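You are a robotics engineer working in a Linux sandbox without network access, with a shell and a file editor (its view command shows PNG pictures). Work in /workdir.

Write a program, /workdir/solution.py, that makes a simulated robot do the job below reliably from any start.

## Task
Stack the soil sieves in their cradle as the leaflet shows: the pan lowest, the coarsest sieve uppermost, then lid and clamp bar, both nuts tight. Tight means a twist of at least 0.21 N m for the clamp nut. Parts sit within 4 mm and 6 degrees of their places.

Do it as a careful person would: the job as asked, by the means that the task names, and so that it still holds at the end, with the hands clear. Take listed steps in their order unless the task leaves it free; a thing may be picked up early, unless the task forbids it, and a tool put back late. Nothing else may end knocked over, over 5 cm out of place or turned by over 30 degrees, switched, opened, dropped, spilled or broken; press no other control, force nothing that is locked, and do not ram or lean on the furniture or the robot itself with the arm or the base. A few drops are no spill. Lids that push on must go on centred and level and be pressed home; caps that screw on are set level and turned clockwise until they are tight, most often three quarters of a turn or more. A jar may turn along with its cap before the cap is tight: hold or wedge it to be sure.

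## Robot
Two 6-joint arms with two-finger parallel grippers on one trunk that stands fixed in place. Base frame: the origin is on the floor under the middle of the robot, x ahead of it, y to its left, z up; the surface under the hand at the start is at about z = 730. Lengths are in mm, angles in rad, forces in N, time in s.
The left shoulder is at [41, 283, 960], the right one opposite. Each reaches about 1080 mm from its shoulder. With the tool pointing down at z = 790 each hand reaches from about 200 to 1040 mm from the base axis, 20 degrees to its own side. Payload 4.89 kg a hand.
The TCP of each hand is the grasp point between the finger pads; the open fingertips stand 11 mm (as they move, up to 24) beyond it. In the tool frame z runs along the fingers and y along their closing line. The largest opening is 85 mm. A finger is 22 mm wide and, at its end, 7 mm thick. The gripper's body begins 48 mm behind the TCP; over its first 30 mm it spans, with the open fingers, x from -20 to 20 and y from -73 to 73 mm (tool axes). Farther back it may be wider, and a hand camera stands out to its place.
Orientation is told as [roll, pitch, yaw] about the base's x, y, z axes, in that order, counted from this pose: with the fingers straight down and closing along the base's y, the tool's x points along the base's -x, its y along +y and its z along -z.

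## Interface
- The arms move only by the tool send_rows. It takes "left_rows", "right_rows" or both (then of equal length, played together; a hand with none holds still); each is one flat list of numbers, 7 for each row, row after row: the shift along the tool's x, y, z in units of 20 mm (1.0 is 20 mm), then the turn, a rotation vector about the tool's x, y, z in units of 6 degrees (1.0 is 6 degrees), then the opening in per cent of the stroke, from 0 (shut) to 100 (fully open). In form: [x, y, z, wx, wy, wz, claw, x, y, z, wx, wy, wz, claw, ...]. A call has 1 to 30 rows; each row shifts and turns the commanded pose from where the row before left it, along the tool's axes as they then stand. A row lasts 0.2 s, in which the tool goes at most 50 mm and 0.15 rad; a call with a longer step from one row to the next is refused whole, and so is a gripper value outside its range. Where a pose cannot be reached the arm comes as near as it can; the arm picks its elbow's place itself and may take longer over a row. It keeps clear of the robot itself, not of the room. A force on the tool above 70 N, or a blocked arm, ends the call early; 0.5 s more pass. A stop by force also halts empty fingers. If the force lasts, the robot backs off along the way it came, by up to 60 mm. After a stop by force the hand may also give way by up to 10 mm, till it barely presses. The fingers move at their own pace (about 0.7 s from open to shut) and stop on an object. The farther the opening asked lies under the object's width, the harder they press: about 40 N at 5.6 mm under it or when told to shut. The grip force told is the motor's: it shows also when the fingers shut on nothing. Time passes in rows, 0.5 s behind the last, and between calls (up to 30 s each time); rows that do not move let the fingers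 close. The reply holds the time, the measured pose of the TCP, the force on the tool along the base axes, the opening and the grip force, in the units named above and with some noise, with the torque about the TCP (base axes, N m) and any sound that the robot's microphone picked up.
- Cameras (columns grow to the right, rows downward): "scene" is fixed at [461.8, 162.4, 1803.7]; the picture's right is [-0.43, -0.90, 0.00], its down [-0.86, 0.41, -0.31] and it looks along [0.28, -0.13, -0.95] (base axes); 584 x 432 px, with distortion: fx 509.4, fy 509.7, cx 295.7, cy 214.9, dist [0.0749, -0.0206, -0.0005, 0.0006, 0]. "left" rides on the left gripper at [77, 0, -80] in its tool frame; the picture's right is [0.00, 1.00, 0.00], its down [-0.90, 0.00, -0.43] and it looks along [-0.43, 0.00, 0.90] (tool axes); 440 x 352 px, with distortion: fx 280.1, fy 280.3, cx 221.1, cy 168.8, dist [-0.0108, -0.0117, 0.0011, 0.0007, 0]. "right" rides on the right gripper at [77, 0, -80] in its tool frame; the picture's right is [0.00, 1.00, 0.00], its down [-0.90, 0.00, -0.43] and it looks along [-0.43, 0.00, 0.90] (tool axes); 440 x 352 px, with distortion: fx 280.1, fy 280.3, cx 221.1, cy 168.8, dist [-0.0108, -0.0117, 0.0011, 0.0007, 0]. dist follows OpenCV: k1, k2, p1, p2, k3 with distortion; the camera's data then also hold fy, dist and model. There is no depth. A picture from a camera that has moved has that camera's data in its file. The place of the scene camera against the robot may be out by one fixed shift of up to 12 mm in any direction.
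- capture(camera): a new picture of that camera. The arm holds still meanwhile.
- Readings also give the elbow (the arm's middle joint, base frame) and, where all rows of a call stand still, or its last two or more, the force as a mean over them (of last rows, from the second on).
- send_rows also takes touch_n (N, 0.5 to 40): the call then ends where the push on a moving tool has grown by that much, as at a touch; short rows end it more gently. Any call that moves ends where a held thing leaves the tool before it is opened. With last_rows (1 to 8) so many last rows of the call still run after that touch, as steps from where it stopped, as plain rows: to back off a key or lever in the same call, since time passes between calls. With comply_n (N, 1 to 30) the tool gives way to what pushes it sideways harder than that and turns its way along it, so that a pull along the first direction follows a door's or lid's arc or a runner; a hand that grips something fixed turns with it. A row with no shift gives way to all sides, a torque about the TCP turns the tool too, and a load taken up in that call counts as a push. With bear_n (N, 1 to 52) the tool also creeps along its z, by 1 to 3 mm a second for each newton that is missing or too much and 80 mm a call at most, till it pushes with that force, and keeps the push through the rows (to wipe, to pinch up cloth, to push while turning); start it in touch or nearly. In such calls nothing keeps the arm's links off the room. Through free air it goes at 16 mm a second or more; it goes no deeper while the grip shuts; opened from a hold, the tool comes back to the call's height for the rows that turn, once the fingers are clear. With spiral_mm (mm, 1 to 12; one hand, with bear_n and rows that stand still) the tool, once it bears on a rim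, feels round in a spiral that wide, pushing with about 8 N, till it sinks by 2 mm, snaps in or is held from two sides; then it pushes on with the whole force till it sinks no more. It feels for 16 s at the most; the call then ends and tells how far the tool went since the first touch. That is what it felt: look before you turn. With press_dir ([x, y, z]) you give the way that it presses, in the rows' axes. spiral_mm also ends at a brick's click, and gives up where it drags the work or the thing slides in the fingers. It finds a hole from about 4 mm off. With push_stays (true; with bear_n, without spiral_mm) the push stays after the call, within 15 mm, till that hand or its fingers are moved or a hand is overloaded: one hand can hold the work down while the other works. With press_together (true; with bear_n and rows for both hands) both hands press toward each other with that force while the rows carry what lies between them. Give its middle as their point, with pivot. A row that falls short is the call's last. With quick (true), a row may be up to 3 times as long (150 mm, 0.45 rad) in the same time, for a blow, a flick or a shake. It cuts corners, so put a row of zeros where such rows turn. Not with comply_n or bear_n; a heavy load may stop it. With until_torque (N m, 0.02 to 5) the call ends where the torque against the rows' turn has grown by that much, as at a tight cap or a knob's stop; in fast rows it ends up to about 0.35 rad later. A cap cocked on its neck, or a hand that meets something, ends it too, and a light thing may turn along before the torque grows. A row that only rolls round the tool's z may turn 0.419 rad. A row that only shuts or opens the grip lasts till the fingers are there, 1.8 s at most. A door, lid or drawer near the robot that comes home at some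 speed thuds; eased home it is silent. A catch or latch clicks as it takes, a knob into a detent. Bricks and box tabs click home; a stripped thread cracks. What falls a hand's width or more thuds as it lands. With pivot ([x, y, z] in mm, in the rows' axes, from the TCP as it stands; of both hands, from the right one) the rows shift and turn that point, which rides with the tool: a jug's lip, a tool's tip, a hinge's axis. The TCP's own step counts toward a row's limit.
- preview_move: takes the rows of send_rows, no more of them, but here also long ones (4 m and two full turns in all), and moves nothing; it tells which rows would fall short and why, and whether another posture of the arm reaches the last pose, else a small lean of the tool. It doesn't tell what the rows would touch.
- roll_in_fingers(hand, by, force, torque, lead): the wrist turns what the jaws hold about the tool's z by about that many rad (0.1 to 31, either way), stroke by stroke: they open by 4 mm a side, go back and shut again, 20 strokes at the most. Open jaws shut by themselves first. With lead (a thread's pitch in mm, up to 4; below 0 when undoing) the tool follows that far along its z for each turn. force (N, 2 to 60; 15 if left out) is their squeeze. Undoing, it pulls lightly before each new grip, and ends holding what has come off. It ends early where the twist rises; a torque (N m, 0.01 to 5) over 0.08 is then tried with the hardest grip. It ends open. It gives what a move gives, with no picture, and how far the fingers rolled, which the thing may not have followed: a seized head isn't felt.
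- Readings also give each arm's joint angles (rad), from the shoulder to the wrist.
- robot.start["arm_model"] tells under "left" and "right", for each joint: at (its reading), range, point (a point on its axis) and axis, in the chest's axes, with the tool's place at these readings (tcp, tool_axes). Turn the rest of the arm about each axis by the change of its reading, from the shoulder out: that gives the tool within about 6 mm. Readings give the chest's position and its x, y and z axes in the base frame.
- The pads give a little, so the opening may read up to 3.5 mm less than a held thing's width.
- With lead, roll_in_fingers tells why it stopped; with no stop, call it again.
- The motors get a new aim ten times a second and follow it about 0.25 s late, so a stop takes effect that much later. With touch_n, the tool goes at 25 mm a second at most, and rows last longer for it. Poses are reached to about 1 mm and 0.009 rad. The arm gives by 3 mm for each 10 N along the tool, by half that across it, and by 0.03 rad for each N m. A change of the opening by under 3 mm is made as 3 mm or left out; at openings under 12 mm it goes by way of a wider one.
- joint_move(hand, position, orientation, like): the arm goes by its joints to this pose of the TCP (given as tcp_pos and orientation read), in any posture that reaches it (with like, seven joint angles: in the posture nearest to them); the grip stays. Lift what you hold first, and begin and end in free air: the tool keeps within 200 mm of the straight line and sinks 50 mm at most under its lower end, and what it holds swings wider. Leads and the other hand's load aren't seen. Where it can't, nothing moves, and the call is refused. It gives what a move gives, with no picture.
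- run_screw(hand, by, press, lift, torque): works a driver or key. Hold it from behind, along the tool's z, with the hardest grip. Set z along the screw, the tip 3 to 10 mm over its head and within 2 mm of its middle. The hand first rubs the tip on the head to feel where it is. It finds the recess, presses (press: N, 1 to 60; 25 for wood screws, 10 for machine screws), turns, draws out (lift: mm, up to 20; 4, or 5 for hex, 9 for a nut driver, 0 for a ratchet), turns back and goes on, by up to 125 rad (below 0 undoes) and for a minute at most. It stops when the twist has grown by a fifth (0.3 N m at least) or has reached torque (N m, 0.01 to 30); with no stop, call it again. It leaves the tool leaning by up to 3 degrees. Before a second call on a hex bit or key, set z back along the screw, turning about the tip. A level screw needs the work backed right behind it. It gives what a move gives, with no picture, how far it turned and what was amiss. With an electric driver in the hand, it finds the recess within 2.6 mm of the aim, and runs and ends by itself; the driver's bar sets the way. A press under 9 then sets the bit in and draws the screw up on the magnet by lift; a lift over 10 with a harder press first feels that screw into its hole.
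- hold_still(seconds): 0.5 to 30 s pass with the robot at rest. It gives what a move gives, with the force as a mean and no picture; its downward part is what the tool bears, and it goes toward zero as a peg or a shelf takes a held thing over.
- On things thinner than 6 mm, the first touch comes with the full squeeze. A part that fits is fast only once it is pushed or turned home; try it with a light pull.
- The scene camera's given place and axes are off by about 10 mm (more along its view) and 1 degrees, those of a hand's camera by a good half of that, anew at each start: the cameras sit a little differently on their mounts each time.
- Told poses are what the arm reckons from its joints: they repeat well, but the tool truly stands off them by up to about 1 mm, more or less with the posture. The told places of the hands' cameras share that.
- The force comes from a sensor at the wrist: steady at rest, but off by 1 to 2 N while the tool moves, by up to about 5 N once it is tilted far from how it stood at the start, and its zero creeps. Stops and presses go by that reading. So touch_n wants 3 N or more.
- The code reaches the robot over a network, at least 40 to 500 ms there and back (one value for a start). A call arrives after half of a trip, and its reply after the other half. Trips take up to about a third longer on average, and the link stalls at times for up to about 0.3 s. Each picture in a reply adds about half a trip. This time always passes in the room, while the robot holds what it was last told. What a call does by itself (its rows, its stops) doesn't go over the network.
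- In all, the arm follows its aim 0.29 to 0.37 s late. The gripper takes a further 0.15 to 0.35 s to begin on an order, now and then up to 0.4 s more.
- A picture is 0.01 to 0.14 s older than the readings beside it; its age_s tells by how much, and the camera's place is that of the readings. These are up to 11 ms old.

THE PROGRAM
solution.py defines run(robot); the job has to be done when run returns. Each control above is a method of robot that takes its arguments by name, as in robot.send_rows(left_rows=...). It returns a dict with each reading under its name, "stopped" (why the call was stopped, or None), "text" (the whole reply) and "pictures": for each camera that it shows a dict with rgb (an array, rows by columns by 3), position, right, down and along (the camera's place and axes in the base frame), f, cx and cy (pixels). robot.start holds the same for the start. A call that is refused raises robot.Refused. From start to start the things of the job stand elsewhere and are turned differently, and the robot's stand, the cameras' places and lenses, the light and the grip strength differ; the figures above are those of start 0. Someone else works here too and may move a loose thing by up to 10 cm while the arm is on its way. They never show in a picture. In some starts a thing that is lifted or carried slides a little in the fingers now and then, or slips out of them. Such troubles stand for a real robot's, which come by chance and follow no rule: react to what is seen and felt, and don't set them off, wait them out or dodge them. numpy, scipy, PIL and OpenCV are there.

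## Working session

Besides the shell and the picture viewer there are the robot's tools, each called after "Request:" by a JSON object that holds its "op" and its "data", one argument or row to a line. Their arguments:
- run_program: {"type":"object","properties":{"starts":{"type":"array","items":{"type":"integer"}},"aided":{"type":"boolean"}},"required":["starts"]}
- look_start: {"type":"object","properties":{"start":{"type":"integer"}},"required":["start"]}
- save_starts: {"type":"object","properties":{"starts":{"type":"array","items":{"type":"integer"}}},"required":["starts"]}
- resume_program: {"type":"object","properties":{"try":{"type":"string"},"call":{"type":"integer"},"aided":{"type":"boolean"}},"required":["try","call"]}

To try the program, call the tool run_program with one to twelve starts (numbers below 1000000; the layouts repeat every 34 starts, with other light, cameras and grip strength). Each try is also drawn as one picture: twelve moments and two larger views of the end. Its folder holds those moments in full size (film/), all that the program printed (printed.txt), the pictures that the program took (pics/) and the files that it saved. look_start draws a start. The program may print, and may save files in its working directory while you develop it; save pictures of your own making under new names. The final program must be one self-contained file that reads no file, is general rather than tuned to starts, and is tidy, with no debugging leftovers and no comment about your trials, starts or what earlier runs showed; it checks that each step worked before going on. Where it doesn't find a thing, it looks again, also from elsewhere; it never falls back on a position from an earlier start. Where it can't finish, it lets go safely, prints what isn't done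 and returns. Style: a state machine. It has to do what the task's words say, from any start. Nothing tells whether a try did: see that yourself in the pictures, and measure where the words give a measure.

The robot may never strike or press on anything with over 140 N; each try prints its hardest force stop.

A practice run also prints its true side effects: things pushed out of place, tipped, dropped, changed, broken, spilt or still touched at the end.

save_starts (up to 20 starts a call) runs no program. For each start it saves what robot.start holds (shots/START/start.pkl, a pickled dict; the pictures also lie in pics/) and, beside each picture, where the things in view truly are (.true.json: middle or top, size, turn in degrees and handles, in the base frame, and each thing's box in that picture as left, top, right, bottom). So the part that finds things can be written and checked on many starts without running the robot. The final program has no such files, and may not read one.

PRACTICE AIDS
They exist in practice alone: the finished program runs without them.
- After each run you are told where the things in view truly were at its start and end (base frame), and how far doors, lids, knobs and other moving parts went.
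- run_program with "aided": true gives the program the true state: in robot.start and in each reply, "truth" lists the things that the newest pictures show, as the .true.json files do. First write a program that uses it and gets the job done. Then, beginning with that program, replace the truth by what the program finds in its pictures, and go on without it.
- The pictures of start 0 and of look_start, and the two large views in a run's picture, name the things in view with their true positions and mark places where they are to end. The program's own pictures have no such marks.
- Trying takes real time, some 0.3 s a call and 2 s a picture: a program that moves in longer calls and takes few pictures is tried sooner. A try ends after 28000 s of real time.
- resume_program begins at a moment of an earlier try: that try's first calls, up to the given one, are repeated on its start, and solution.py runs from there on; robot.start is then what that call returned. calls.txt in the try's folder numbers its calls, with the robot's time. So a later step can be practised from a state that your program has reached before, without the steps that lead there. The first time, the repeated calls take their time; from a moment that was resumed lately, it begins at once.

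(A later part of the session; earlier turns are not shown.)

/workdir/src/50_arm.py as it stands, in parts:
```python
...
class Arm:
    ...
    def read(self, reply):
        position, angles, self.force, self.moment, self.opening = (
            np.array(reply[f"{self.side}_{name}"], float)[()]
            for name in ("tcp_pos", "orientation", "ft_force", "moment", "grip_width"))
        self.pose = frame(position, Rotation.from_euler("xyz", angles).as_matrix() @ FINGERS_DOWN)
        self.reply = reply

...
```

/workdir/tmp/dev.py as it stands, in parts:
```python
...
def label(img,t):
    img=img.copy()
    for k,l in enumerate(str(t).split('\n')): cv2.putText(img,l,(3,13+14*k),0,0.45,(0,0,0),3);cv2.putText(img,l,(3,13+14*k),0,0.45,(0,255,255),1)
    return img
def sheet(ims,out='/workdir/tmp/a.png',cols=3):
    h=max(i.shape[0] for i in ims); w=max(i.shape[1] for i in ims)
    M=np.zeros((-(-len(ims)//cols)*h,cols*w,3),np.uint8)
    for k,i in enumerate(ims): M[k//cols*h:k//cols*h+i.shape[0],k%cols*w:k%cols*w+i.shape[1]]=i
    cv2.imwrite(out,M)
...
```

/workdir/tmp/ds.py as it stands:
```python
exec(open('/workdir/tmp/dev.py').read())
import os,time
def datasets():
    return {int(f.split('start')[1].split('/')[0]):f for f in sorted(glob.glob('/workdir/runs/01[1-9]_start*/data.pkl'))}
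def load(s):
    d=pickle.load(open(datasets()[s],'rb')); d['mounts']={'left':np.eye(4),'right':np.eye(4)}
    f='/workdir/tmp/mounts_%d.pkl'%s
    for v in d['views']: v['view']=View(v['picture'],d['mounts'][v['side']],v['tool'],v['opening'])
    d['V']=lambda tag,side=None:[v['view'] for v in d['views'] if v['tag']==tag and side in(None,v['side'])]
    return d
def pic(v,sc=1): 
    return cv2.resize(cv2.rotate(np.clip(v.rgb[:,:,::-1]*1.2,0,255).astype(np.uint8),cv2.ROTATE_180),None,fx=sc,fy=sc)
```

View /workdir/tmp/a.png

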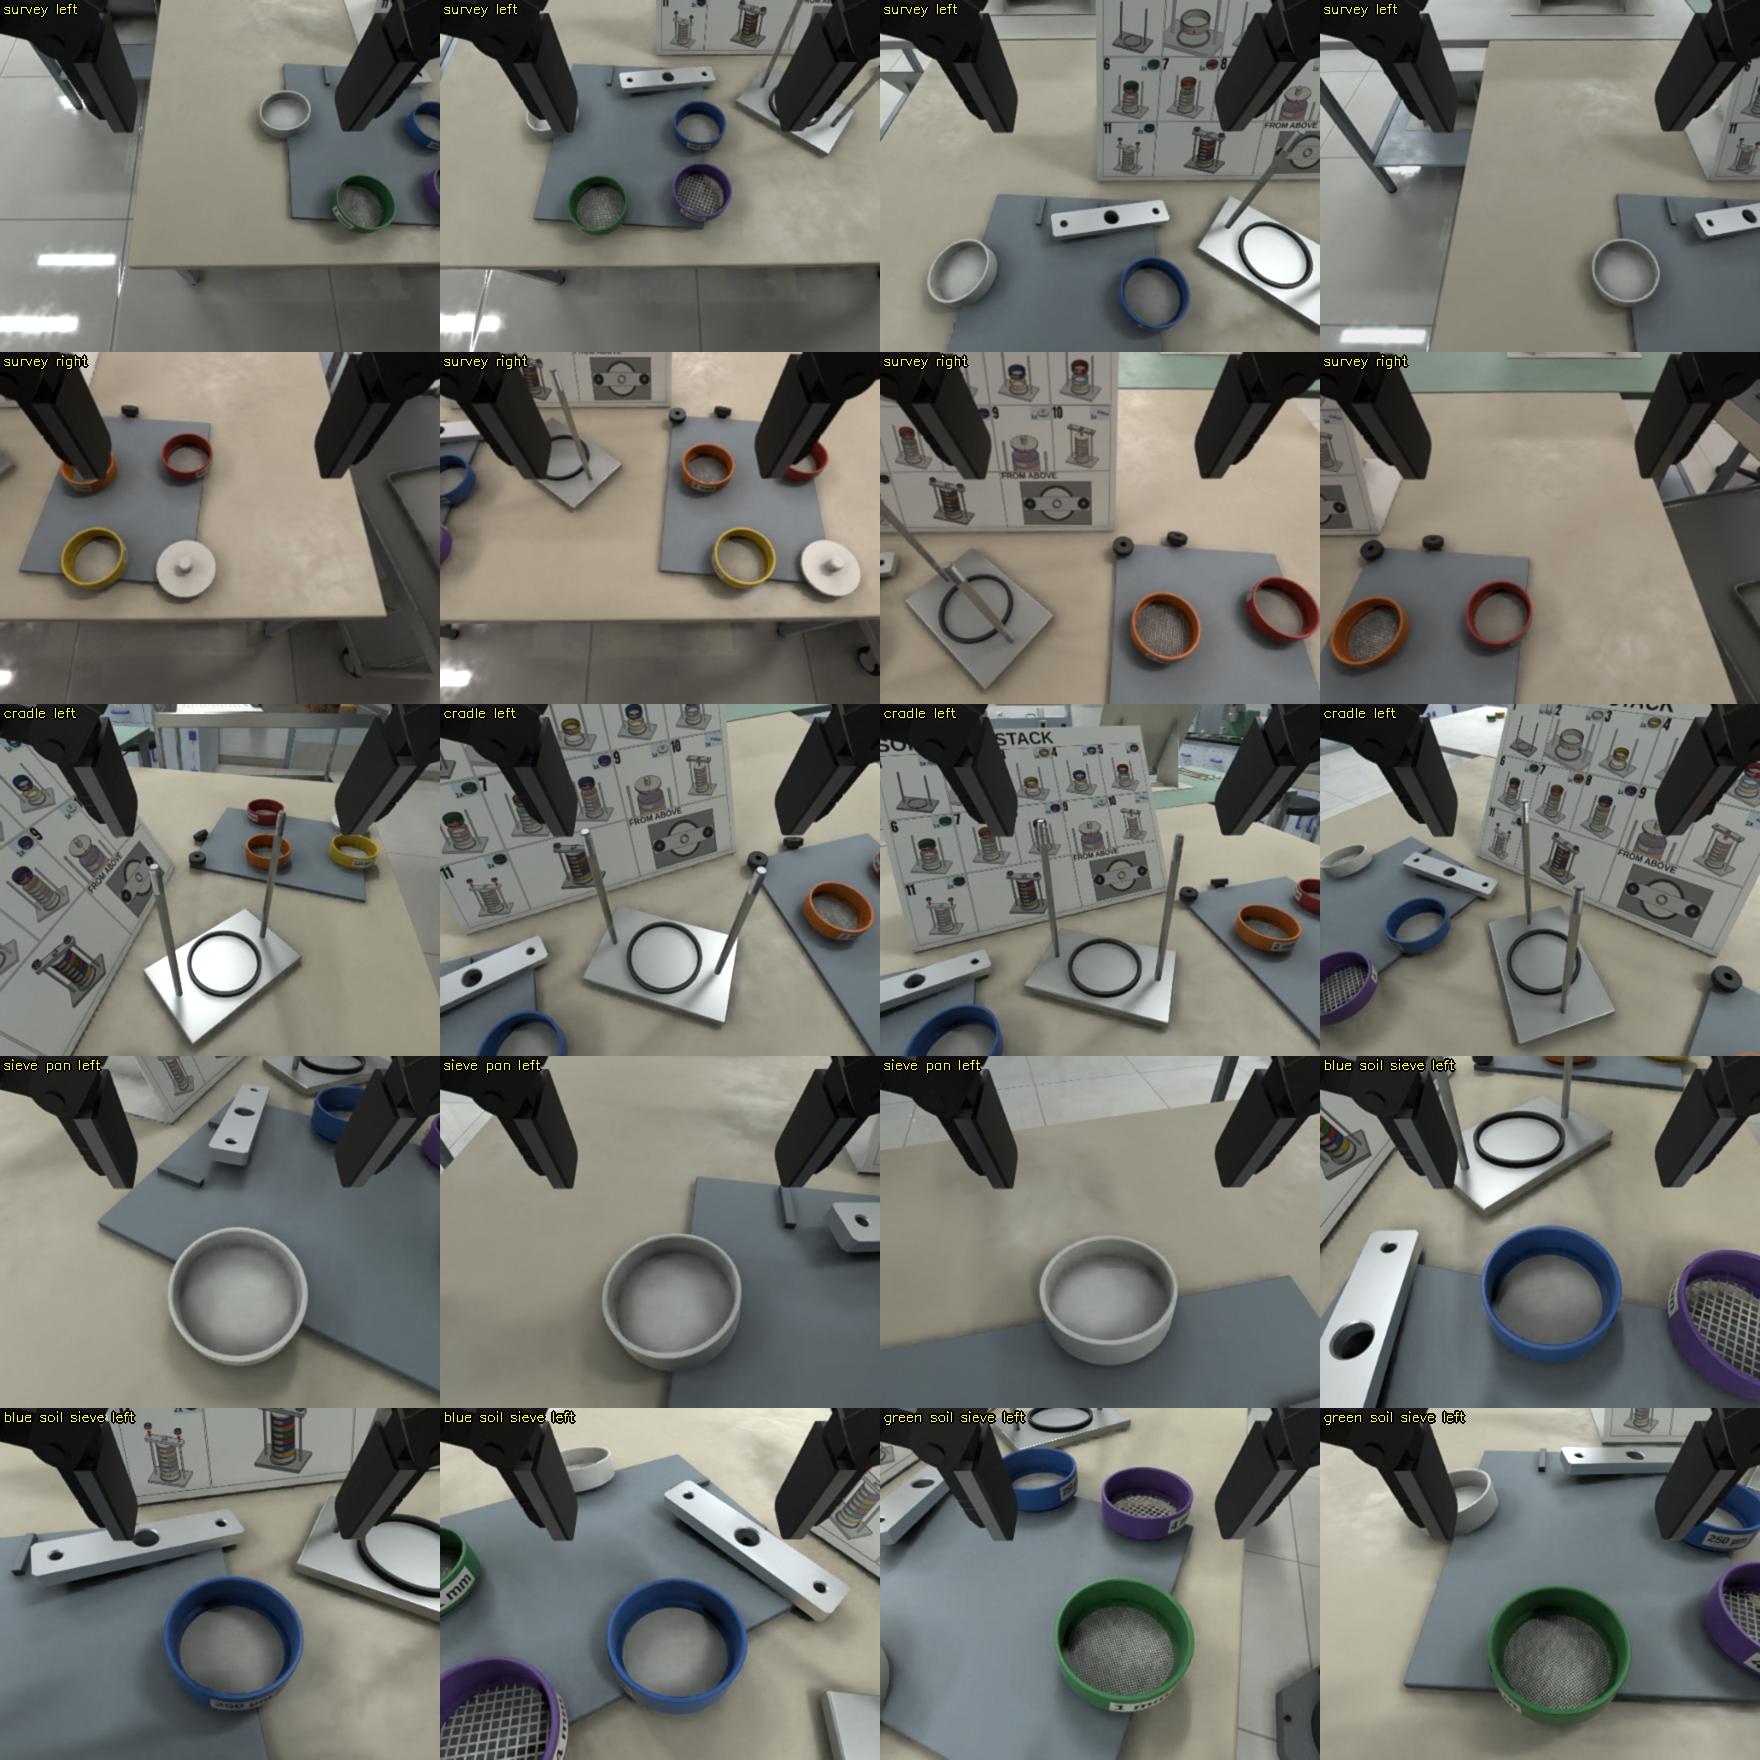

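Request:
{"op": "run_program", "data": {
  "starts": [2,3,5,6,8,10,12,14,15,16,21,23],
  "aided": true
}}

```text
start 2: the program ran to its end; ended at 209 s after 108 calls; force stops 0; side effects: none; picture: runs/012_start2/film.png
truly, at the start (base frame, mm): sieve cradle middle [822.0, 55.0, 827.0], turned -171.0 degrees; sieve pan middle [939.0, 457.0, 749.0], turned -107.0 degrees; yellow soil sieve middle [689.0, -151.0, 750.0], turned 0.0 degrees; blue soil sieve middle [873.0, 283.0, 752.0], turned 17.0 degrees; red soil sieve middle [982.0, -382.0, 750.0], turned 118.0 degrees; green soil sieve middle [833.0, 467.0, 752.0], turned -175.0 degrees; orange soil sieve middle [873.0, -229.0, 752.0], turned -98.0 degrees; purple soil sieve middle [691.0, 239.0, 750.0], turned 81.0 degrees; sieve lid middle [724.0, -312.0, 752.0], turned -80.0 degrees; clamp bar middle [981.0, 252.0, 746.0], turned -100.0 degrees; clamp nut middle [899.0, -119.0, 742.0], turned 141.0 degrees; clamp nut middle [877.0, -337.0, 746.0], turned -40.0 degrees; sieve board middle [850.0, 350.0, 737.0], turned -90.0 degrees
truly, at the end (base frame, mm): sieve cradle middle [822.0, 55.0, 827.0], turned -171.0 degrees; sieve pan middle [939.0, 457.0, 749.0], turned -107.0 degrees; yellow soil sieve middle [689.0, -151.0, 750.0], turned 0.0 degrees; blue soil sieve middle [873.0, 283.0, 752.0], turned 17.0 degrees; red soil sieve middle [982.0, -382.0, 750.0], turned 118.0 degrees; green soil sieve middle [833.0, 467.0, 752.0], turned -175.0 degrees; orange soil sieve middle [873.0, -229.0, 752.0], turned -98.0 degrees; purple soil sieve middle [691.0, 239.0, 750.0], turned 81.0 degrees; sieve lid middle [724.0, -312.0, 752.0], turned -80.0 degrees; clamp bar middle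 [981.0, 252.0, 746.0], turned -100.0 degrees; clamp nut middle [899.0, -119.0, 742.0], turned 141.0 degrees; clamp nut middle [877.0, -337.0, 746.0], turned -40.0 degrees; sieve board middle [850.0, 350.0, 737.0], turned -90.0 degrees
[([1163.0, 23.0, 863.0], [420.0, 193.0, 265.0], -84.0, [730.0, 995.0])] ['sieve cradle', 'sieve pan', 'yellow soil sieve', 'blue soil sieve', 'red soil sieve', 'green soil sieve', 'orange soil sieve', 'purple soil sieve', 'sieve lid', 'clamp bar', 'clamp nut 0', 'clamp nut 1', 'sieve board', 'leaflet', 'clamp board']
no view right -110
no view right 110

start 3: the program ran to its end; ended at 201 s after 112 calls; force stops 0; side effects: none; picture: runs/012_start3/film.png
truly, at the start (base frame, mm): sieve cradle middle [763.0, -48.0, 827.0], turned 139.0 degrees; sieve pan middle [820.0, 274.0, 749.0], turned -94.0 degrees; yellow soil sieve middle [723.0, -240.0, 751.0], turned 147.0 degrees; blue soil sieve middle [811.0, 159.0, 752.0], turned -108.0 degrees; red soil sieve middle [908.0, -477.0, 752.0], turned 92.0 degrees; green soil sieve middle [675.0, 331.0, 752.0], turned -125.0 degrees; orange soil sieve middle [929.0, -232.0, 750.0], turned 95.0 degrees; purple soil sieve middle [683.0, 155.0, 752.0], turned -75.0 degrees; sieve lid middle [688.0, -429.0, 752.0], turned 94.0 degrees; clamp bar middle [913.0, 302.0, 747.0], turned -86.0 degrees; clamp nut middle [911.0, -360.0, 746.0], turned -75.0 degrees; clamp nut middle [830.0, -322.0, 746.0], turned -93.0 degrees; sieve board middle [795.0, 218.0, 737.0], turned -94.0 degrees
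truly, at the end (base frame, mm): sieve cradle middle [763.0, -48.0, 827.0], turned 139.0 degrees; sieve pan middle [820.0, 274.0, 749.0], turned -94.0 degrees; yellow soil sieve middle [723.0, -240.0, 751.0], turned 147.0 degrees; blue soil sieve middle [811.0, 159.0, 752.0], turned -108.0 degrees; red soil sieve middle [908.0, -477.0, 752.0], turned 92.0 degrees; green soil sieve middle [675.0, 331.0, 752.0], turned -125.0 degrees; orange soil sieve middle [929.0, -232.0, 750.0], turned 95.0 degrees; purple soil sieve middle [683.0, 155.0, 752.0], turned -75.0 degrees; sieve lid middle [688.0, -429.0, 752.0], turned 94.0 degrees; clamp bar middle [913.0, 302.0, 747.0], turned -86.0 degrees; clamp nut middle [911.0, -360.0, 746.0], turned -75.0 degrees; clamp nut middle [830.0, -322.0, 746.0], turned -93.0 degrees; clamp board middle [814.0, -364.0, 734.0], turned -89.0 degrees
[([1110.0, -98.0, 863.0], [420.0, 193.0, 265.0], -84.0, [730.0, 995.0])] ['sieve cradle', 'sieve pan', 'yellow soil sieve', 'blue soil sieve', 'red soil sieve', 'green soil sieve', 'orange soil sieve', 'purple soil sieve', 'sieve lid', 'clamp bar', 'clamp nut 0', 'clamp nut 1', 'sieve board', 'clamp board', 'leaflet']

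start 5: the program ran to its end; ended at 219 s after 112 calls; force stops 0; side effects: none; picture: runs/012_start5/film.png
truly, at the start (base frame, mm): sieve cradle middle [780.0, 39.0, 827.0], turned -114.0 degrees; sieve pan middle [813.0, 370.0, 749.0], turned -87.0 degrees; yellow soil sieve middle [709.0, -200.0, 752.0], turned -41.0 degrees; blue soil sieve middle [863.0, 232.0, 752.0], turned 123.0 degrees; red soil sieve middle [918.0, -429.0, 750.0], turned -76.0 degrees; green soil sieve middle [700.0, 391.0, 752.0], turned 95.0 degrees; orange soil sieve middle [838.0, -170.0, 750.0], turned 127.0 degrees; purple soil sieve middle [703.0, 249.0, 752.0], turned -90.0 degrees; sieve lid middle [688.0, -396.0, 752.0], turned 31.0 degrees; clamp bar middle [951.0, 412.0, 743.0], turned 167.0 degrees; clamp nut middle [859.0, -281.0, 746.0], turned -91.0 degrees; clamp nut middle [809.0, -353.0, 746.0], turned 135.0 degrees; clamp board middle [800.0, -300.0, 734.0], turned -90.0 degrees; sieve board middle [796.0, 311.0, 737.0], turned -87.0 degrees
truly, at the end (base frame, mm): sieve cradle middle [780.0, 39.0, 827.0], turned -114.0 degrees; sieve pan middle [813.0, 370.0, 749.0], turned -87.0 degrees; yellow soil sieve middle [709.0, -200.0, 752.0], turned -41.0 degrees; blue soil sieve middle [863.0, 232.0, 752.0], turned 123.0 degrees; red soil sieve middle [918.0, -429.0, 750.0], turned -76.0 degrees; green soil sieve middle [700.0, 391.0, 752.0], turned 95.0 degrees; orange soil sieve middle [838.0, -170.0, 750.0], turned 127.0 degrees; purple soil sieve middle [703.0, 249.0, 752.0], turned -90.0 degrees; sieve lid middle [688.0, -396.0, 752.0], turned 31.0 degrees; clamp bar middle [951.0, 412.0, 743.0], turned 167.0 degrees; clamp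 nut middle [859.0, -281.0, 746.0], turned -91.0 degrees; clamp nut middle [809.0, -353.0, 746.0], turned 135.0 degrees; sieve board middle [796.0, 311.0, 737.0], turned -87.0 degrees; clamp board middle [800.0, -300.0, 734.0], turned -90.0 degrees
[([1090.0, -62.0, 863.0], [420.0, 193.0, 265.0], -91.0, [730.0, 995.0])] ['sieve cradle', 'sieve pan', 'yellow soil sieve', 'blue soil sieve', 'red soil sieve', 'green soil sieve', 'orange soil sieve', 'purple soil sieve', 'sieve lid', 'clamp bar', 'clamp nut 0', 'clamp nut 1', 'clamp board', 'sieve board', 'leaflet']

start 6: the program ran to its end; ended at 193 s after 104 calls; force stops 0; side effects: none; picture: runs/012_start6/film.png
truly, at the start (base frame, mm): sieve cradle middle [877.0, -58.0, 827.0], turned -125.0 degrees; sieve pan middle [804.0, 370.0, 749.0], turned -83.0 degrees; yellow soil sieve middle [643.0, -218.0, 751.0], turned 130.0 degrees; blue soil sieve middle [833.0, 266.0, 752.0], turned -2.0 degrees; red soil sieve middle [843.0, -425.0, 751.0], turned 127.0 degrees; green soil sieve middle [686.0, 380.0, 752.0], turned 129.0 degrees; orange soil sieve middle [820.0, -242.0, 752.0], turned -98.0 degrees; purple soil sieve middle [671.0, 178.0, 752.0], turned -164.0 degrees; sieve lid middle [694.0, -397.0, 752.0], turned 50.0 degrees; clamp bar middle [908.0, 385.0, 750.0], turned 104.0 degrees; clamp nut middle [961.0, -204.0, 741.0], turned -72.0 degrees; clamp nut middle [933.0, -396.0, 746.0], turned -155.0 degrees; clamp board middle [800.0, -300.0, 734.0], turned -90.0 degrees; sieve board middle [792.0, 310.0, 737.0], turned -83.0 degrees
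truly, at the end (base frame, mm): sieve cradle middle [877.0, -58.0, 827.0], turned -125.0 degrees; sieve pan middle [804.0, 370.0, 749.0], turned -83.0 degrees; yellow soil sieve middle [643.0, -218.0, 751.0], turned 130.0 degrees; blue soil sieve middle [833.0, 266.0, 752.0], turned -2.0 degrees; red soil sieve middle [843.0, -425.0, 751.0], turned 127.0 degrees; green soil sieve middle [686.0, 380.0, 752.0], turned 129.0 degrees; orange soil sieve middle [820.0, -242.0, 752.0], turned -98.0 degrees; purple soil sieve middle [671.0, 178.0, 752.0], turned -164.0 degrees; sieve lid middle [694.0, -397.0, 752.0], turned 50.0 degrees; clamp bar middle [908.0, 385.0, 750.0], turned 104.0 degrees; clamp nut middle [961.0, -204.0, 741.0], turned -72.0 degrees; clamp nut middle [933.0, -396.0, 746.0], turned -155.0 degrees; sieve board middle [792.0, 310.0, 737.0], turned -83.0 degrees; clamp board middle [800.0, -300.0, 734.0], turned -90.0 degrees
[([1113.0, 55.0, 863.0], [420.0, 193.0, 265.0], -86.0, [730.0, 995.0])] ['sieve cradle', 'sieve pan', 'yellow soil sieve', 'blue soil sieve', 'red soil sieve', 'green soil sieve', 'orange soil sieve', 'purple soil sieve', 'sieve lid', 'clamp bar', 'clamp nut 0', 'clamp nut 1', 'clamp board', 'sieve board', 'leaflet']
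no view left -110
no view left 110
no view right -110
no view right 110

start 8: the program ran to its end; ended at 187 s after 109 calls; force stops 0; side effects: none; picture: runs/012_start8/film.png
truly, at the start (base frame, mm): sieve cradle middle [801.0, -93.0, 827.0], turned -120.0 degrees; sieve pan middle [860.0, 275.0, 749.0], turned -89.0 degrees; yellow soil sieve middle [725.0, -294.0, 751.0], turned -30.0 degrees; blue soil sieve middle [858.0, 136.0, 752.0], turned -15.0 degrees; red soil sieve middle [889.0, -472.0, 752.0], turned -84.0 degrees; green soil sieve middle [724.0, 329.0, 752.0], turned 34.0 degrees; orange soil sieve middle [884.0, -331.0, 752.0], turned -51.0 degrees; purple soil sieve middle [736.0, 101.0, 752.0], turned 146.0 degrees; sieve lid middle [778.0, -529.0, 752.0], turned 36.0 degrees; clamp bar middle [996.0, 315.0, 743.0], turned 161.0 degrees; clamp nut middle [1002.0, -370.0, 746.0], turned -22.0 degrees; clamp nut middle [971.0, -526.0, 746.0], turned -36.0 degrees; sieve board middle [840.0, 216.0, 737.0], turned -89.0 degrees; clamp board middle [867.0, -415.0, 734.0], turned -89.0 degrees
truly, at the end (base frame, mm): sieve cradle middle [801.0, -93.0, 827.0], turned -120.0 degrees; sieve pan middle [860.0, 275.0, 749.0], turned -89.0 degrees; yellow soil sieve middle [725.0, -294.0, 751.0], turned -30.0 degrees; blue soil sieve middle [858.0, 136.0, 752.0], turned -15.0 degrees; red soil sieve middle [889.0, -472.0, 752.0], turned -84.0 degrees; green soil sieve middle [724.0, 329.0, 752.0], turned 34.0 degrees; orange soil sieve middle [884.0, -331.0, 752.0], turned -51.0 degrees; purple soil sieve middle [736.0, 101.0, 752.0], turned 146.0 degrees; sieve lid middle [778.0, -529.0, 752.0], turned 36.0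 degrees; clamp bar middle [996.0, 315.0, 743.0], turned 161.0 degrees; clamp nut middle [1002.0, -370.0, 746.0], turned -22.0 degrees; clamp nut middle [971.0, -526.0, 746.0], turned -36.0 degrees; clamp board middle [867.0, -415.0, 734.0], turned -89.0 degrees
[([1158.0, -155.0, 863.0], [420.0, 193.0, 265.0], -91.0, [730.0, 995.0])] ['sieve cradle', 'sieve pan', 'yellow soil sieve', 'blue soil sieve', 'red soil sieve', 'green soil sieve', 'orange soil sieve', 'purple soil sieve', 'sieve lid', 'clamp bar', 'clamp nut 0', 'clamp nut 1', 'sieve board', 'clamp board', 'leaflet']
no view left -110
no view left 110

start 10: the program ran to its end; ended at 211 s after 112 calls; force stops 0; side effects: none; picture: runs/012_start10/film.png
truly, at the start (base frame, mm): sieve cradle middle [742.0, -82.0, 827.0], turned -142.0 degrees; sieve pan middle [844.0, 306.0, 749.0], turned 158.0 degrees; yellow soil sieve middle [953.0, -407.0, 752.0], turned 122.0 degrees; blue soil sieve middle [837.0, 122.0, 752.0], turned 83.0 degrees; red soil sieve middle [824.0, -435.0, 752.0], turned -90.0 degrees; green soil sieve middle [733.0, 302.0, 752.0], turned 176.0 degrees; orange soil sieve middle [798.0, -302.0, 752.0], turned 167.0 degrees; purple soil sieve middle [690.0, 144.0, 752.0], turned 91.0 degrees; sieve lid middle [668.0, -364.0, 752.0], turned -79.0 degrees; clamp bar middle [923.0, 229.0, 751.0], turned -96.0 degrees; clamp nut middle [952.0, -295.0, 746.0], turned 123.0 degrees; clamp nut middle [907.0, -522.0, 738.0], turned 8.0 degrees; sieve board middle [804.0, 241.0, 737.0], turned -96.0 degrees; clamp board middle [809.0, -375.0, 734.0], turned -95.0 degrees
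truly, at the end (base frame, mm): sieve cradle middle [742.0, -82.0, 827.0], turned -142.0 degrees; sieve pan middle [844.0, 306.0, 749.0], turned 158.0 degrees; yellow soil sieve middle [953.0, -407.0, 752.0], turned 122.0 degrees; blue soil sieve middle [837.0, 122.0, 752.0], turned 83.0 degrees; red soil sieve middle [824.0, -435.0, 752.0], turned -90.0 degrees; green soil sieve middle [733.0, 302.0, 752.0], turned 176.0 degrees; orange soil sieve middle [798.0, -302.0, 752.0], turned 167.0 degrees; sieve lid middle [668.0, -364.0, 752.0], turned -79.0 degrees; clamp bar middle [923.0, 229.0, 751.0], turned -96.0 degrees; clamp nut middle [952.0, -295.0, 746.0], turned 123.0 degrees; clamp nut middle [907.0, -522.0, 738.0], turned 8.0 degrees; clamp board middle [809.0, -375.0, 734.0], turned -95.0 degrees
[([1103.0, -35.0, 863.0], [420.0, 193.0, 265.0], -91.0, [730.0, 995.0])] ['sieve cradle', 'sieve pan', 'yellow soil sieve', 'blue soil sieve', 'red soil sieve', 'green soil sieve', 'orange soil sieve', 'purple soil sieve', 'sieve lid', 'clamp bar', 'clamp nut 0', 'clamp nut 1', 'sieve board', 'clamp board', 'leaflet']

start 12: the program ran to its end; ended at 233 s after 112 calls; force stops 0; side effects: none; picture: runs/012_start12/film.png
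truly, at the start (base frame, mm): sieve cradle middle [743.0, -51.0, 827.0], turned 100.0 degrees; sieve pan middle [815.0, 371.0, 749.0], turned -86.0 degrees; yellow soil sieve middle [678.0, -242.0, 752.0], turned 76.0 degrees; blue soil sieve middle [751.0, 217.0, 752.0], turned 94.0 degrees; red soil sieve middle [833.0, -347.0, 752.0], turned -86.0 degrees; green soil sieve middle [691.0, 406.0, 752.0], turned -99.0 degrees; orange soil sieve middle [835.0, -231.0, 752.0], turned -99.0 degrees; purple soil sieve middle [647.0, 249.0, 751.0], turned -90.0 degrees; sieve lid middle [718.0, -345.0, 752.0], turned -91.0 degrees; clamp bar middle [957.0, 323.0, 743.0], turned -156.0 degrees; clamp nut middle [916.0, -218.0, 746.0], turned -158.0 degrees; clamp nut middle [916.0, -420.0, 742.0], turned -30.0 degrees; sieve board middle [799.0, 311.0, 737.0], turned -86.0 degrees; clamp board middle [814.0, -289.0, 734.0], turned -91.0 degrees
truly, at the end (base frame, mm): sieve cradle middle [743.0, -51.0, 827.0], turned 100.0 degrees; sieve pan middle [815.0, 371.0, 749.0], turned -86.0 degrees; yellow soil sieve middle [678.0, -242.0, 752.0], turned 76.0 degrees; blue soil sieve middle [751.0, 217.0, 752.0], turned 94.0 degrees; red soil sieve middle [833.0, -347.0, 752.0], turned -86.0 degrees; green soil sieve middle [691.0, 406.0, 752.0], turned -99.0 degrees; orange soil sieve middle [835.0, -231.0, 752.0], turned -99.0 degrees; purple soil sieve middle [647.0, 249.0, 751.0], turned -90.0 degrees; sieve lid middle [718.0, -345.0, 752.0], turned -91.0 degrees; clamp bar middle [957.0, 323.0, 743.0], turned -156.0 degrees; clamp nut middle [916.0, -218.0, 746.0], turned -158.0 degrees; clamp nut middle [916.0, -420.0, 742.0], turned -30.0 degrees; sieve board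 middle [799.0, 311.0, 737.0], turned -86.0 degrees; clamp board middle [814.0, -289.0, 734.0], turned -91.0 degrees
[([1089.0, -39.0, 863.0], [420.0, 193.0, 265.0], -93.0, [730.0, 995.0])] ['sieve cradle', 'sieve pan', 'yellow soil sieve', 'blue soil sieve', 'red soil sieve', 'green soil sieve', 'orange soil sieve', 'purple soil sieve', 'sieve lid', 'clamp bar', 'clamp nut 0', 'clamp nut 1', 'sieve board', 'clamp board', 'leaflet']

start 14: the program ran to its end; ended at 198 s after 104 calls; force stops 0; side effects: none; picture: runs/012_start14/film.png
truly, at the start (base frame, mm): sieve cradle middle [883.0, -64.0, 827.0], turned 104.0 degrees; sieve pan middle [869.0, 329.0, 749.0], turned -128.0 degrees; yellow soil sieve middle [677.0, -305.0, 752.0], turned 90.0 degrees; blue soil sieve middle [807.0, 202.0, 752.0], turned 76.0 degrees; red soil sieve middle [798.0, -513.0, 752.0], turned 143.0 degrees; green soil sieve middle [705.0, 289.0, 752.0], turned -79.0 degrees; orange soil sieve middle [795.0, -302.0, 752.0], turned -170.0 degrees; purple soil sieve middle [693.0, 174.0, 752.0], turned -99.0 degrees; sieve lid middle [666.0, -472.0, 752.0], turned 177.0 degrees; clamp bar middle [899.0, 170.0, 751.0], turned -104.0 degrees; clamp nut middle [791.0, -382.0, 746.0], turned 34.0 degrees; clamp nut middle [893.0, -512.0, 746.0], turned -102.0 degrees; sieve board middle [793.0, 222.0, 737.0], turned -96.0 degrees; clamp board middle [800.0, -411.0, 734.0], turned -84.0 degrees
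truly, at the end (base frame, mm): sieve cradle middle [883.0, -64.0, 827.0], turned 104.0 degrees; sieve pan middle [869.0, 329.0, 749.0], turned -128.0 degrees; yellow soil sieve middle [677.0, -305.0, 752.0], turned 90.0 degrees; blue soil sieve middle [807.0, 202.0, 752.0], turned 76.0 degrees; red soil sieve middle [798.0, -513.0, 752.0], turned 143.0 degrees; green soil sieve middle [705.0, 289.0, 752.0], turned -79.0 degrees; orange soil sieve middle [795.0, -302.0, 752.0], turned -170.0 degrees; purple soil sieve middle [693.0, 174.0, 752.0], turned -99.0 degrees; sieve lid middle [666.0, -472.0, 752.0], turned 177.0 degrees; clamp bar middle [899.0, 170.0, 751.0], turned -104.0 degrees; clamp nut middle [791.0, -382.0, 746.0], turned 34.0 degrees; clamp nut middle [893.0, -512.0, 746.0], turned -102.0 degrees; clamp board middle [800.0, -411.0, 734.0], turned -84.0 degrees
[([1098.0, -65.0, 863.0], [420.0, 193.0, 265.0], -89.0, [730.0, 995.0])] ['sieve cradle', 'sieve pan', 'yellow soil sieve', 'blue soil sieve', 'red soil sieve', 'green soil sieve', 'orange soil sieve', 'purple soil sieve', 'sieve lid', 'clamp bar', 'clamp nut 0', 'clamp nut 1', 'sieve board', 'clamp board', 'leaflet']
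no view left -110
no view left 110
no view right -110
no view right 110

start 15: the program ran to its end; ended at 209 s after 108 calls; force stops 0; side effects: none; picture: runs/012_start15/film.png
truly, at the start (base frame, mm): sieve cradle middle [794.0, -138.0, 827.0], turned 120.0 degrees; sieve pan middle [817.0, 255.0, 749.0], turned -90.0 degrees; yellow soil sieve middle [647.0, -313.0, 752.0], turned 97.0 degrees; blue soil sieve middle [818.0, 139.0, 752.0], turned -104.0 degrees; red soil sieve middle [823.0, -513.0, 752.0], turned 180.0 degrees; green soil sieve middle [663.0, 293.0, 752.0], turned -137.0 degrees; orange soil sieve middle [815.0, -368.0, 752.0], turned -4.0 degrees; purple soil sieve middle [697.0, 78.0, 752.0], turned 88.0 degrees; sieve lid middle [671.0, -490.0, 752.0], turned -13.0 degrees; clamp bar middle [957.0, 216.0, 745.0], turned 76.0 degrees; clamp nut middle [905.0, -319.0, 746.0], turned 94.0 degrees; clamp nut middle [931.0, -525.0, 746.0], turned -51.0 degrees; clamp board middle [804.0, -412.0, 734.0], turned -88.0 degrees; sieve board middle [797.0, 197.0, 737.0], turned -90.0 degrees
truly, at the end (base frame, mm): sieve cradle middle [794.0, -138.0, 827.0], turned 120.0 degrees; sieve pan middle [817.0, 255.0, 749.0], turned -90.0 degrees; yellow soil sieve middle [647.0, -313.0, 752.0], turned 97.0 degrees; blue soil sieve middle [818.0, 139.0, 752.0], turned -104.0 degrees; red soil sieve middle [823.0, -513.0, 752.0], turned 180.0 degrees; orange soil sieve middle [815.0, -368.0, 752.0], turned -4.0 degrees; purple soil sieve middle [697.0, 78.0, 752.0], turned 88.0 degrees; sieve lid middle [671.0, -490.0, 752.0], turned -13.0 degrees; clamp bar middle [957.0, 216.0, 745.0], turned 76.0 degrees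; clamp nut middle [905.0, -319.0, 746.0], turned 94.0 degrees; clamp nut middle [931.0, -525.0, 746.0], turned -51.0 degrees; clamp board middle [804.0, -412.0, 734.0], turned -88.0 degrees
[([1104.0, -100.0, 863.0], [420.0, 193.0, 265.0], -91.0, [730.0, 995.0])] ['sieve cradle', 'sieve pan', 'yellow soil sieve', 'blue soil sieve', 'red soil sieve', 'green soil sieve', 'orange soil sieve', 'purple soil sieve', 'sieve lid', 'clamp bar', 'clamp nut 0', 'clamp nut 1', 'clamp board', 'sieve board', 'leaflet']
no view left -110
no view left 110

start 16: the program ran to its end; ended at 221 s after 108 calls; force stops 0; side effects: none; picture: runs/012_start16/film.png
truly, at the start (base frame, mm): sieve cradle middle [777.0, 108.0, 827.0], turned 65.0 degrees; sieve pan middle [817.0, 475.0, 748.0], turned -53.0 degrees; yellow soil sieve middle [689.0, -204.0, 752.0], turned 62.0 degrees; blue soil sieve middle [820.0, 292.0, 752.0], turned -104.0 degrees; red soil sieve middle [844.0, -380.0, 751.0], turned -166.0 degrees; green soil sieve middle [663.0, 450.0, 752.0], turned 39.0 degrees; orange soil sieve middle [822.0, -196.0, 752.0], turned -101.0 degrees; purple soil sieve middle [705.0, 292.0, 752.0], turned -93.0 degrees; sieve lid middle [687.0, -360.0, 752.0], turned 79.0 degrees; clamp bar middle [920.0, 350.0, 751.0], turned -90.0 degrees; clamp nut middle [926.0, -195.0, 746.0], turned 64.0 degrees; clamp nut middle [928.0, -346.0, 746.0], turned 101.0 degrees; clamp board middle [798.0, -253.0, 734.0], turned -93.0 degrees; sieve board middle [800.0, 350.0, 737.0], turned -90.0 degrees
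truly, at the end (base frame, mm): sieve cradle middle [777.0, 108.0, 827.0], turned 65.0 degrees; sieve pan middle [817.0, 475.0, 748.0], turned -53.0 degrees; yellow soil sieve middle [689.0, -204.0, 752.0], turned 62.0 degrees; blue soil sieve middle [820.0, 292.0, 752.0], turned -104.0 degrees; red soil sieve middle [844.0, -380.0, 751.0], turned -166.0 degrees; green soil sieve middle [663.0, 450.0, 752.0], turned 39.0 degrees; orange soil sieve middle [822.0, -196.0, 752.0], turned -101.0 degrees; purple soil sieve middle [705.0, 292.0, 752.0], turned -93.0 degrees; sieve lid middle [687.0, -360.0, 752.0], turned 79.0 degrees; clamp bar middle [920.0, 350.0, 751.0], turned -90.0 degrees; clamp nut middle [926.0, -195.0, 746.0], turned 64.0 degrees; clamp nut middle [928.0, -346.0, 746.0], turned 101.0 degrees; sieve board middle [800.0, 350.0, 737.0], turned -90.0 degrees; clamp board middle [798.0, -253.0, 734.0], turned -93.0 degrees
[([1093.0, 88.0, 863.0], [420.0, 193.0, 265.0], -84.0, [730.0, 995.0])] ['sieve cradle', 'sieve pan', 'yellow soil sieve', 'blue soil sieve', 'red soil sieve', 'green soil sieve', 'orange soil sieve', 'purple soil sieve', 'sieve lid', 'clamp bar', 'clamp nut 0', 'clamp nut 1', 'clamp board', 'sieve board', 'leaflet']
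no view right -110
no view right 110

start 21: the program ran to its end; ended at 191 s after 106 calls; force stops 0; side effects: none; picture: runs/012_start21/film.png
truly, at the start (base frame, mm): sieve cradle middle [835.0, -36.0, 827.0], turned -55.0 degrees; sieve pan middle [875.0, 328.0, 749.0], turned 151.0 degrees; yellow soil sieve middle [731.0, -270.0, 752.0], turned 164.0 degrees; blue soil sieve middle [889.0, 150.0, 752.0], turned -88.0 degrees; red soil sieve middle [858.0, -443.0, 752.0], turned -171.0 degrees; green soil sieve middle [697.0, 275.0, 752.0], turned -46.0 degrees; orange soil sieve middle [887.0, -228.0, 751.0], turned 96.0 degrees; purple soil sieve middle [725.0, 134.0, 752.0], turned -32.0 degrees; sieve lid middle [723.0, -389.0, 752.0], turned 1.0 degrees; clamp bar middle [1007.0, 301.0, 747.0], turned -114.0 degrees; clamp nut middle [960.0, -389.0, 746.0], turned -75.0 degrees; clamp nut middle [957.0, -482.0, 741.0], turned 171.0 degrees; clamp board middle [855.0, -355.0, 734.0], turned -88.0 degrees
truly, at the end (base frame, mm): sieve cradle middle [835.0, -36.0, 827.0], turned -55.0 degrees; sieve pan middle [875.0, 328.0, 749.0], turned 151.0 degrees; yellow soil sieve middle [731.0, -270.0, 752.0], turned 164.0 degrees; blue soil sieve middle [889.0, 150.0, 752.0], turned -88.0 degrees; red soil sieve middle [858.0, -443.0, 752.0], turned -171.0 degrees; green soil sieve middle [697.0, 275.0, 752.0], turned -46.0 degrees; orange soil sieve middle [887.0, -228.0, 751.0], turned 96.0 degrees; purple soil sieve middle [725.0, 134.0, 752.0], turned -32.0 degrees; sieve lid middle [723.0, -389.0, 752.0], turned 1.0 degrees; clamp bar middle [1007.0, 301.0, 747.0], turned -114.0 degrees; clamp nut middle [960.0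, -389.0, 746.0], turned -75.0 degrees; clamp nut middle [957.0, -482.0, 741.0], turned 171.0 degrees; clamp board middle [855.0, -355.0, 734.0], turned -88.0 degrees
[([1151.0, -91.0, 863.0], [420.0, 193.0, 265.0], -86.0, [730.0, 995.0])] ['sieve cradle', 'sieve pan', 'yellow soil sieve', 'blue soil sieve', 'red soil sieve', 'green soil sieve', 'orange soil sieve', 'purple soil sieve', 'sieve lid', 'clamp bar', 'clamp nut 0', 'clamp nut 1', 'clamp board', 'sieve board', 'leaflet']
no view left -110
no view left 110
no view right -110

start 23: the program ran to its end; ended at 197 s after 106 calls; force stops 0; side effects: none; picture: runs/012_start23/film.png
truly, at the start (base frame, mm): sieve cradle middle [885.0, -137.0, 827.0], turned 65.0 degrees; sieve pan middle [855.0, 268.0, 749.0], turned -16.0 degrees; yellow soil sieve middle [762.0, -358.0, 752.0], turned -83.0 degrees; blue soil sieve middle [883.0, 124.0, 752.0], turned 57.0 degrees; red soil sieve middle [863.0, -470.0, 752.0], turned 3.0 degrees; green soil sieve middle [691.0, 323.0, 750.0], turned -145.0 degrees; orange soil sieve middle [877.0, -362.0, 752.0], turned -100.0 degrees; purple soil sieve middle [752.0, 114.0, 752.0], turned -27.0 degrees; sieve lid middle [737.0, -518.0, 752.0], turned 124.0 degrees; clamp bar middle [977.0, 224.0, 751.0], turned -83.0 degrees; clamp nut middle [1002.0, -436.0, 746.0], turned 11.0 degrees; clamp nut middle [972.0, -525.0, 746.0], turned 74.0 degrees; sieve board middle [858.0, 210.0, 737.0], turned -83.0 degrees
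truly, at the end (base frame, mm): sieve cradle middle [885.0, -137.0, 827.0], turned 65.0 degrees; sieve pan middle [855.0, 268.0, 749.0], turned -16.0 degrees; yellow soil sieve middle [762.0, -358.0, 752.0], turned -83.0 degrees; blue soil sieve middle [883.0, 124.0, 752.0], turned 57.0 degrees; red soil sieve middle [863.0, -470.0, 752.0], turned 3.0 degrees; green soil sieve middle [691.0, 323.0, 750.0], turned -145.0 degrees; orange soil sieve middle [877.0, -362.0, 752.0], turned -100.0 degrees; purple soil sieve middle [752.0, 114.0, 752.0], turned -27.0 degrees; sieve lid middle [737.0, -518.0, 752.0], turned 124.0 degrees; clamp bar middle [977.0, 224.0, 751.0], turned -83.0 degrees; clamp nut middle [1002.0, -436.0, 746.0], turned 11.0 degrees; clamp nut middle [972.0, -525.0, 746.0], turned 74.0 degrees; clamp board middle [855.0, -419.0, 734.0], turned -92.0 degrees
[([1156.0, -140.0, 863.0], [420.0, 193.0, 265.0], -89.0, [730.0, 995.0])] ['sieve cradle', 'sieve pan', 'yellow soil sieve', 'blue soil sieve', 'red soil sieve', 'green soil sieve', 'orange soil sieve', 'purple soil sieve', 'sieve lid', 'clamp bar', 'clamp nut 0', 'clamp nut 1', 'sieve board', 'clamp board', 'leaflet']
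no view left -110
no view left 110
no view right -110
```

```bash
cd /workdir; python3 - <<'E'
exec(open('/workdir/tmp/ds.py').read())
ims=[]
for s in sorted(datasets()):
    d=load(s); V=d['V']('survey')
    ims+=[label(pic(V[k],.72),s) for k in (1,2,5)]
sheet(ims,cols=6)
E
```

```text
(no output)
```

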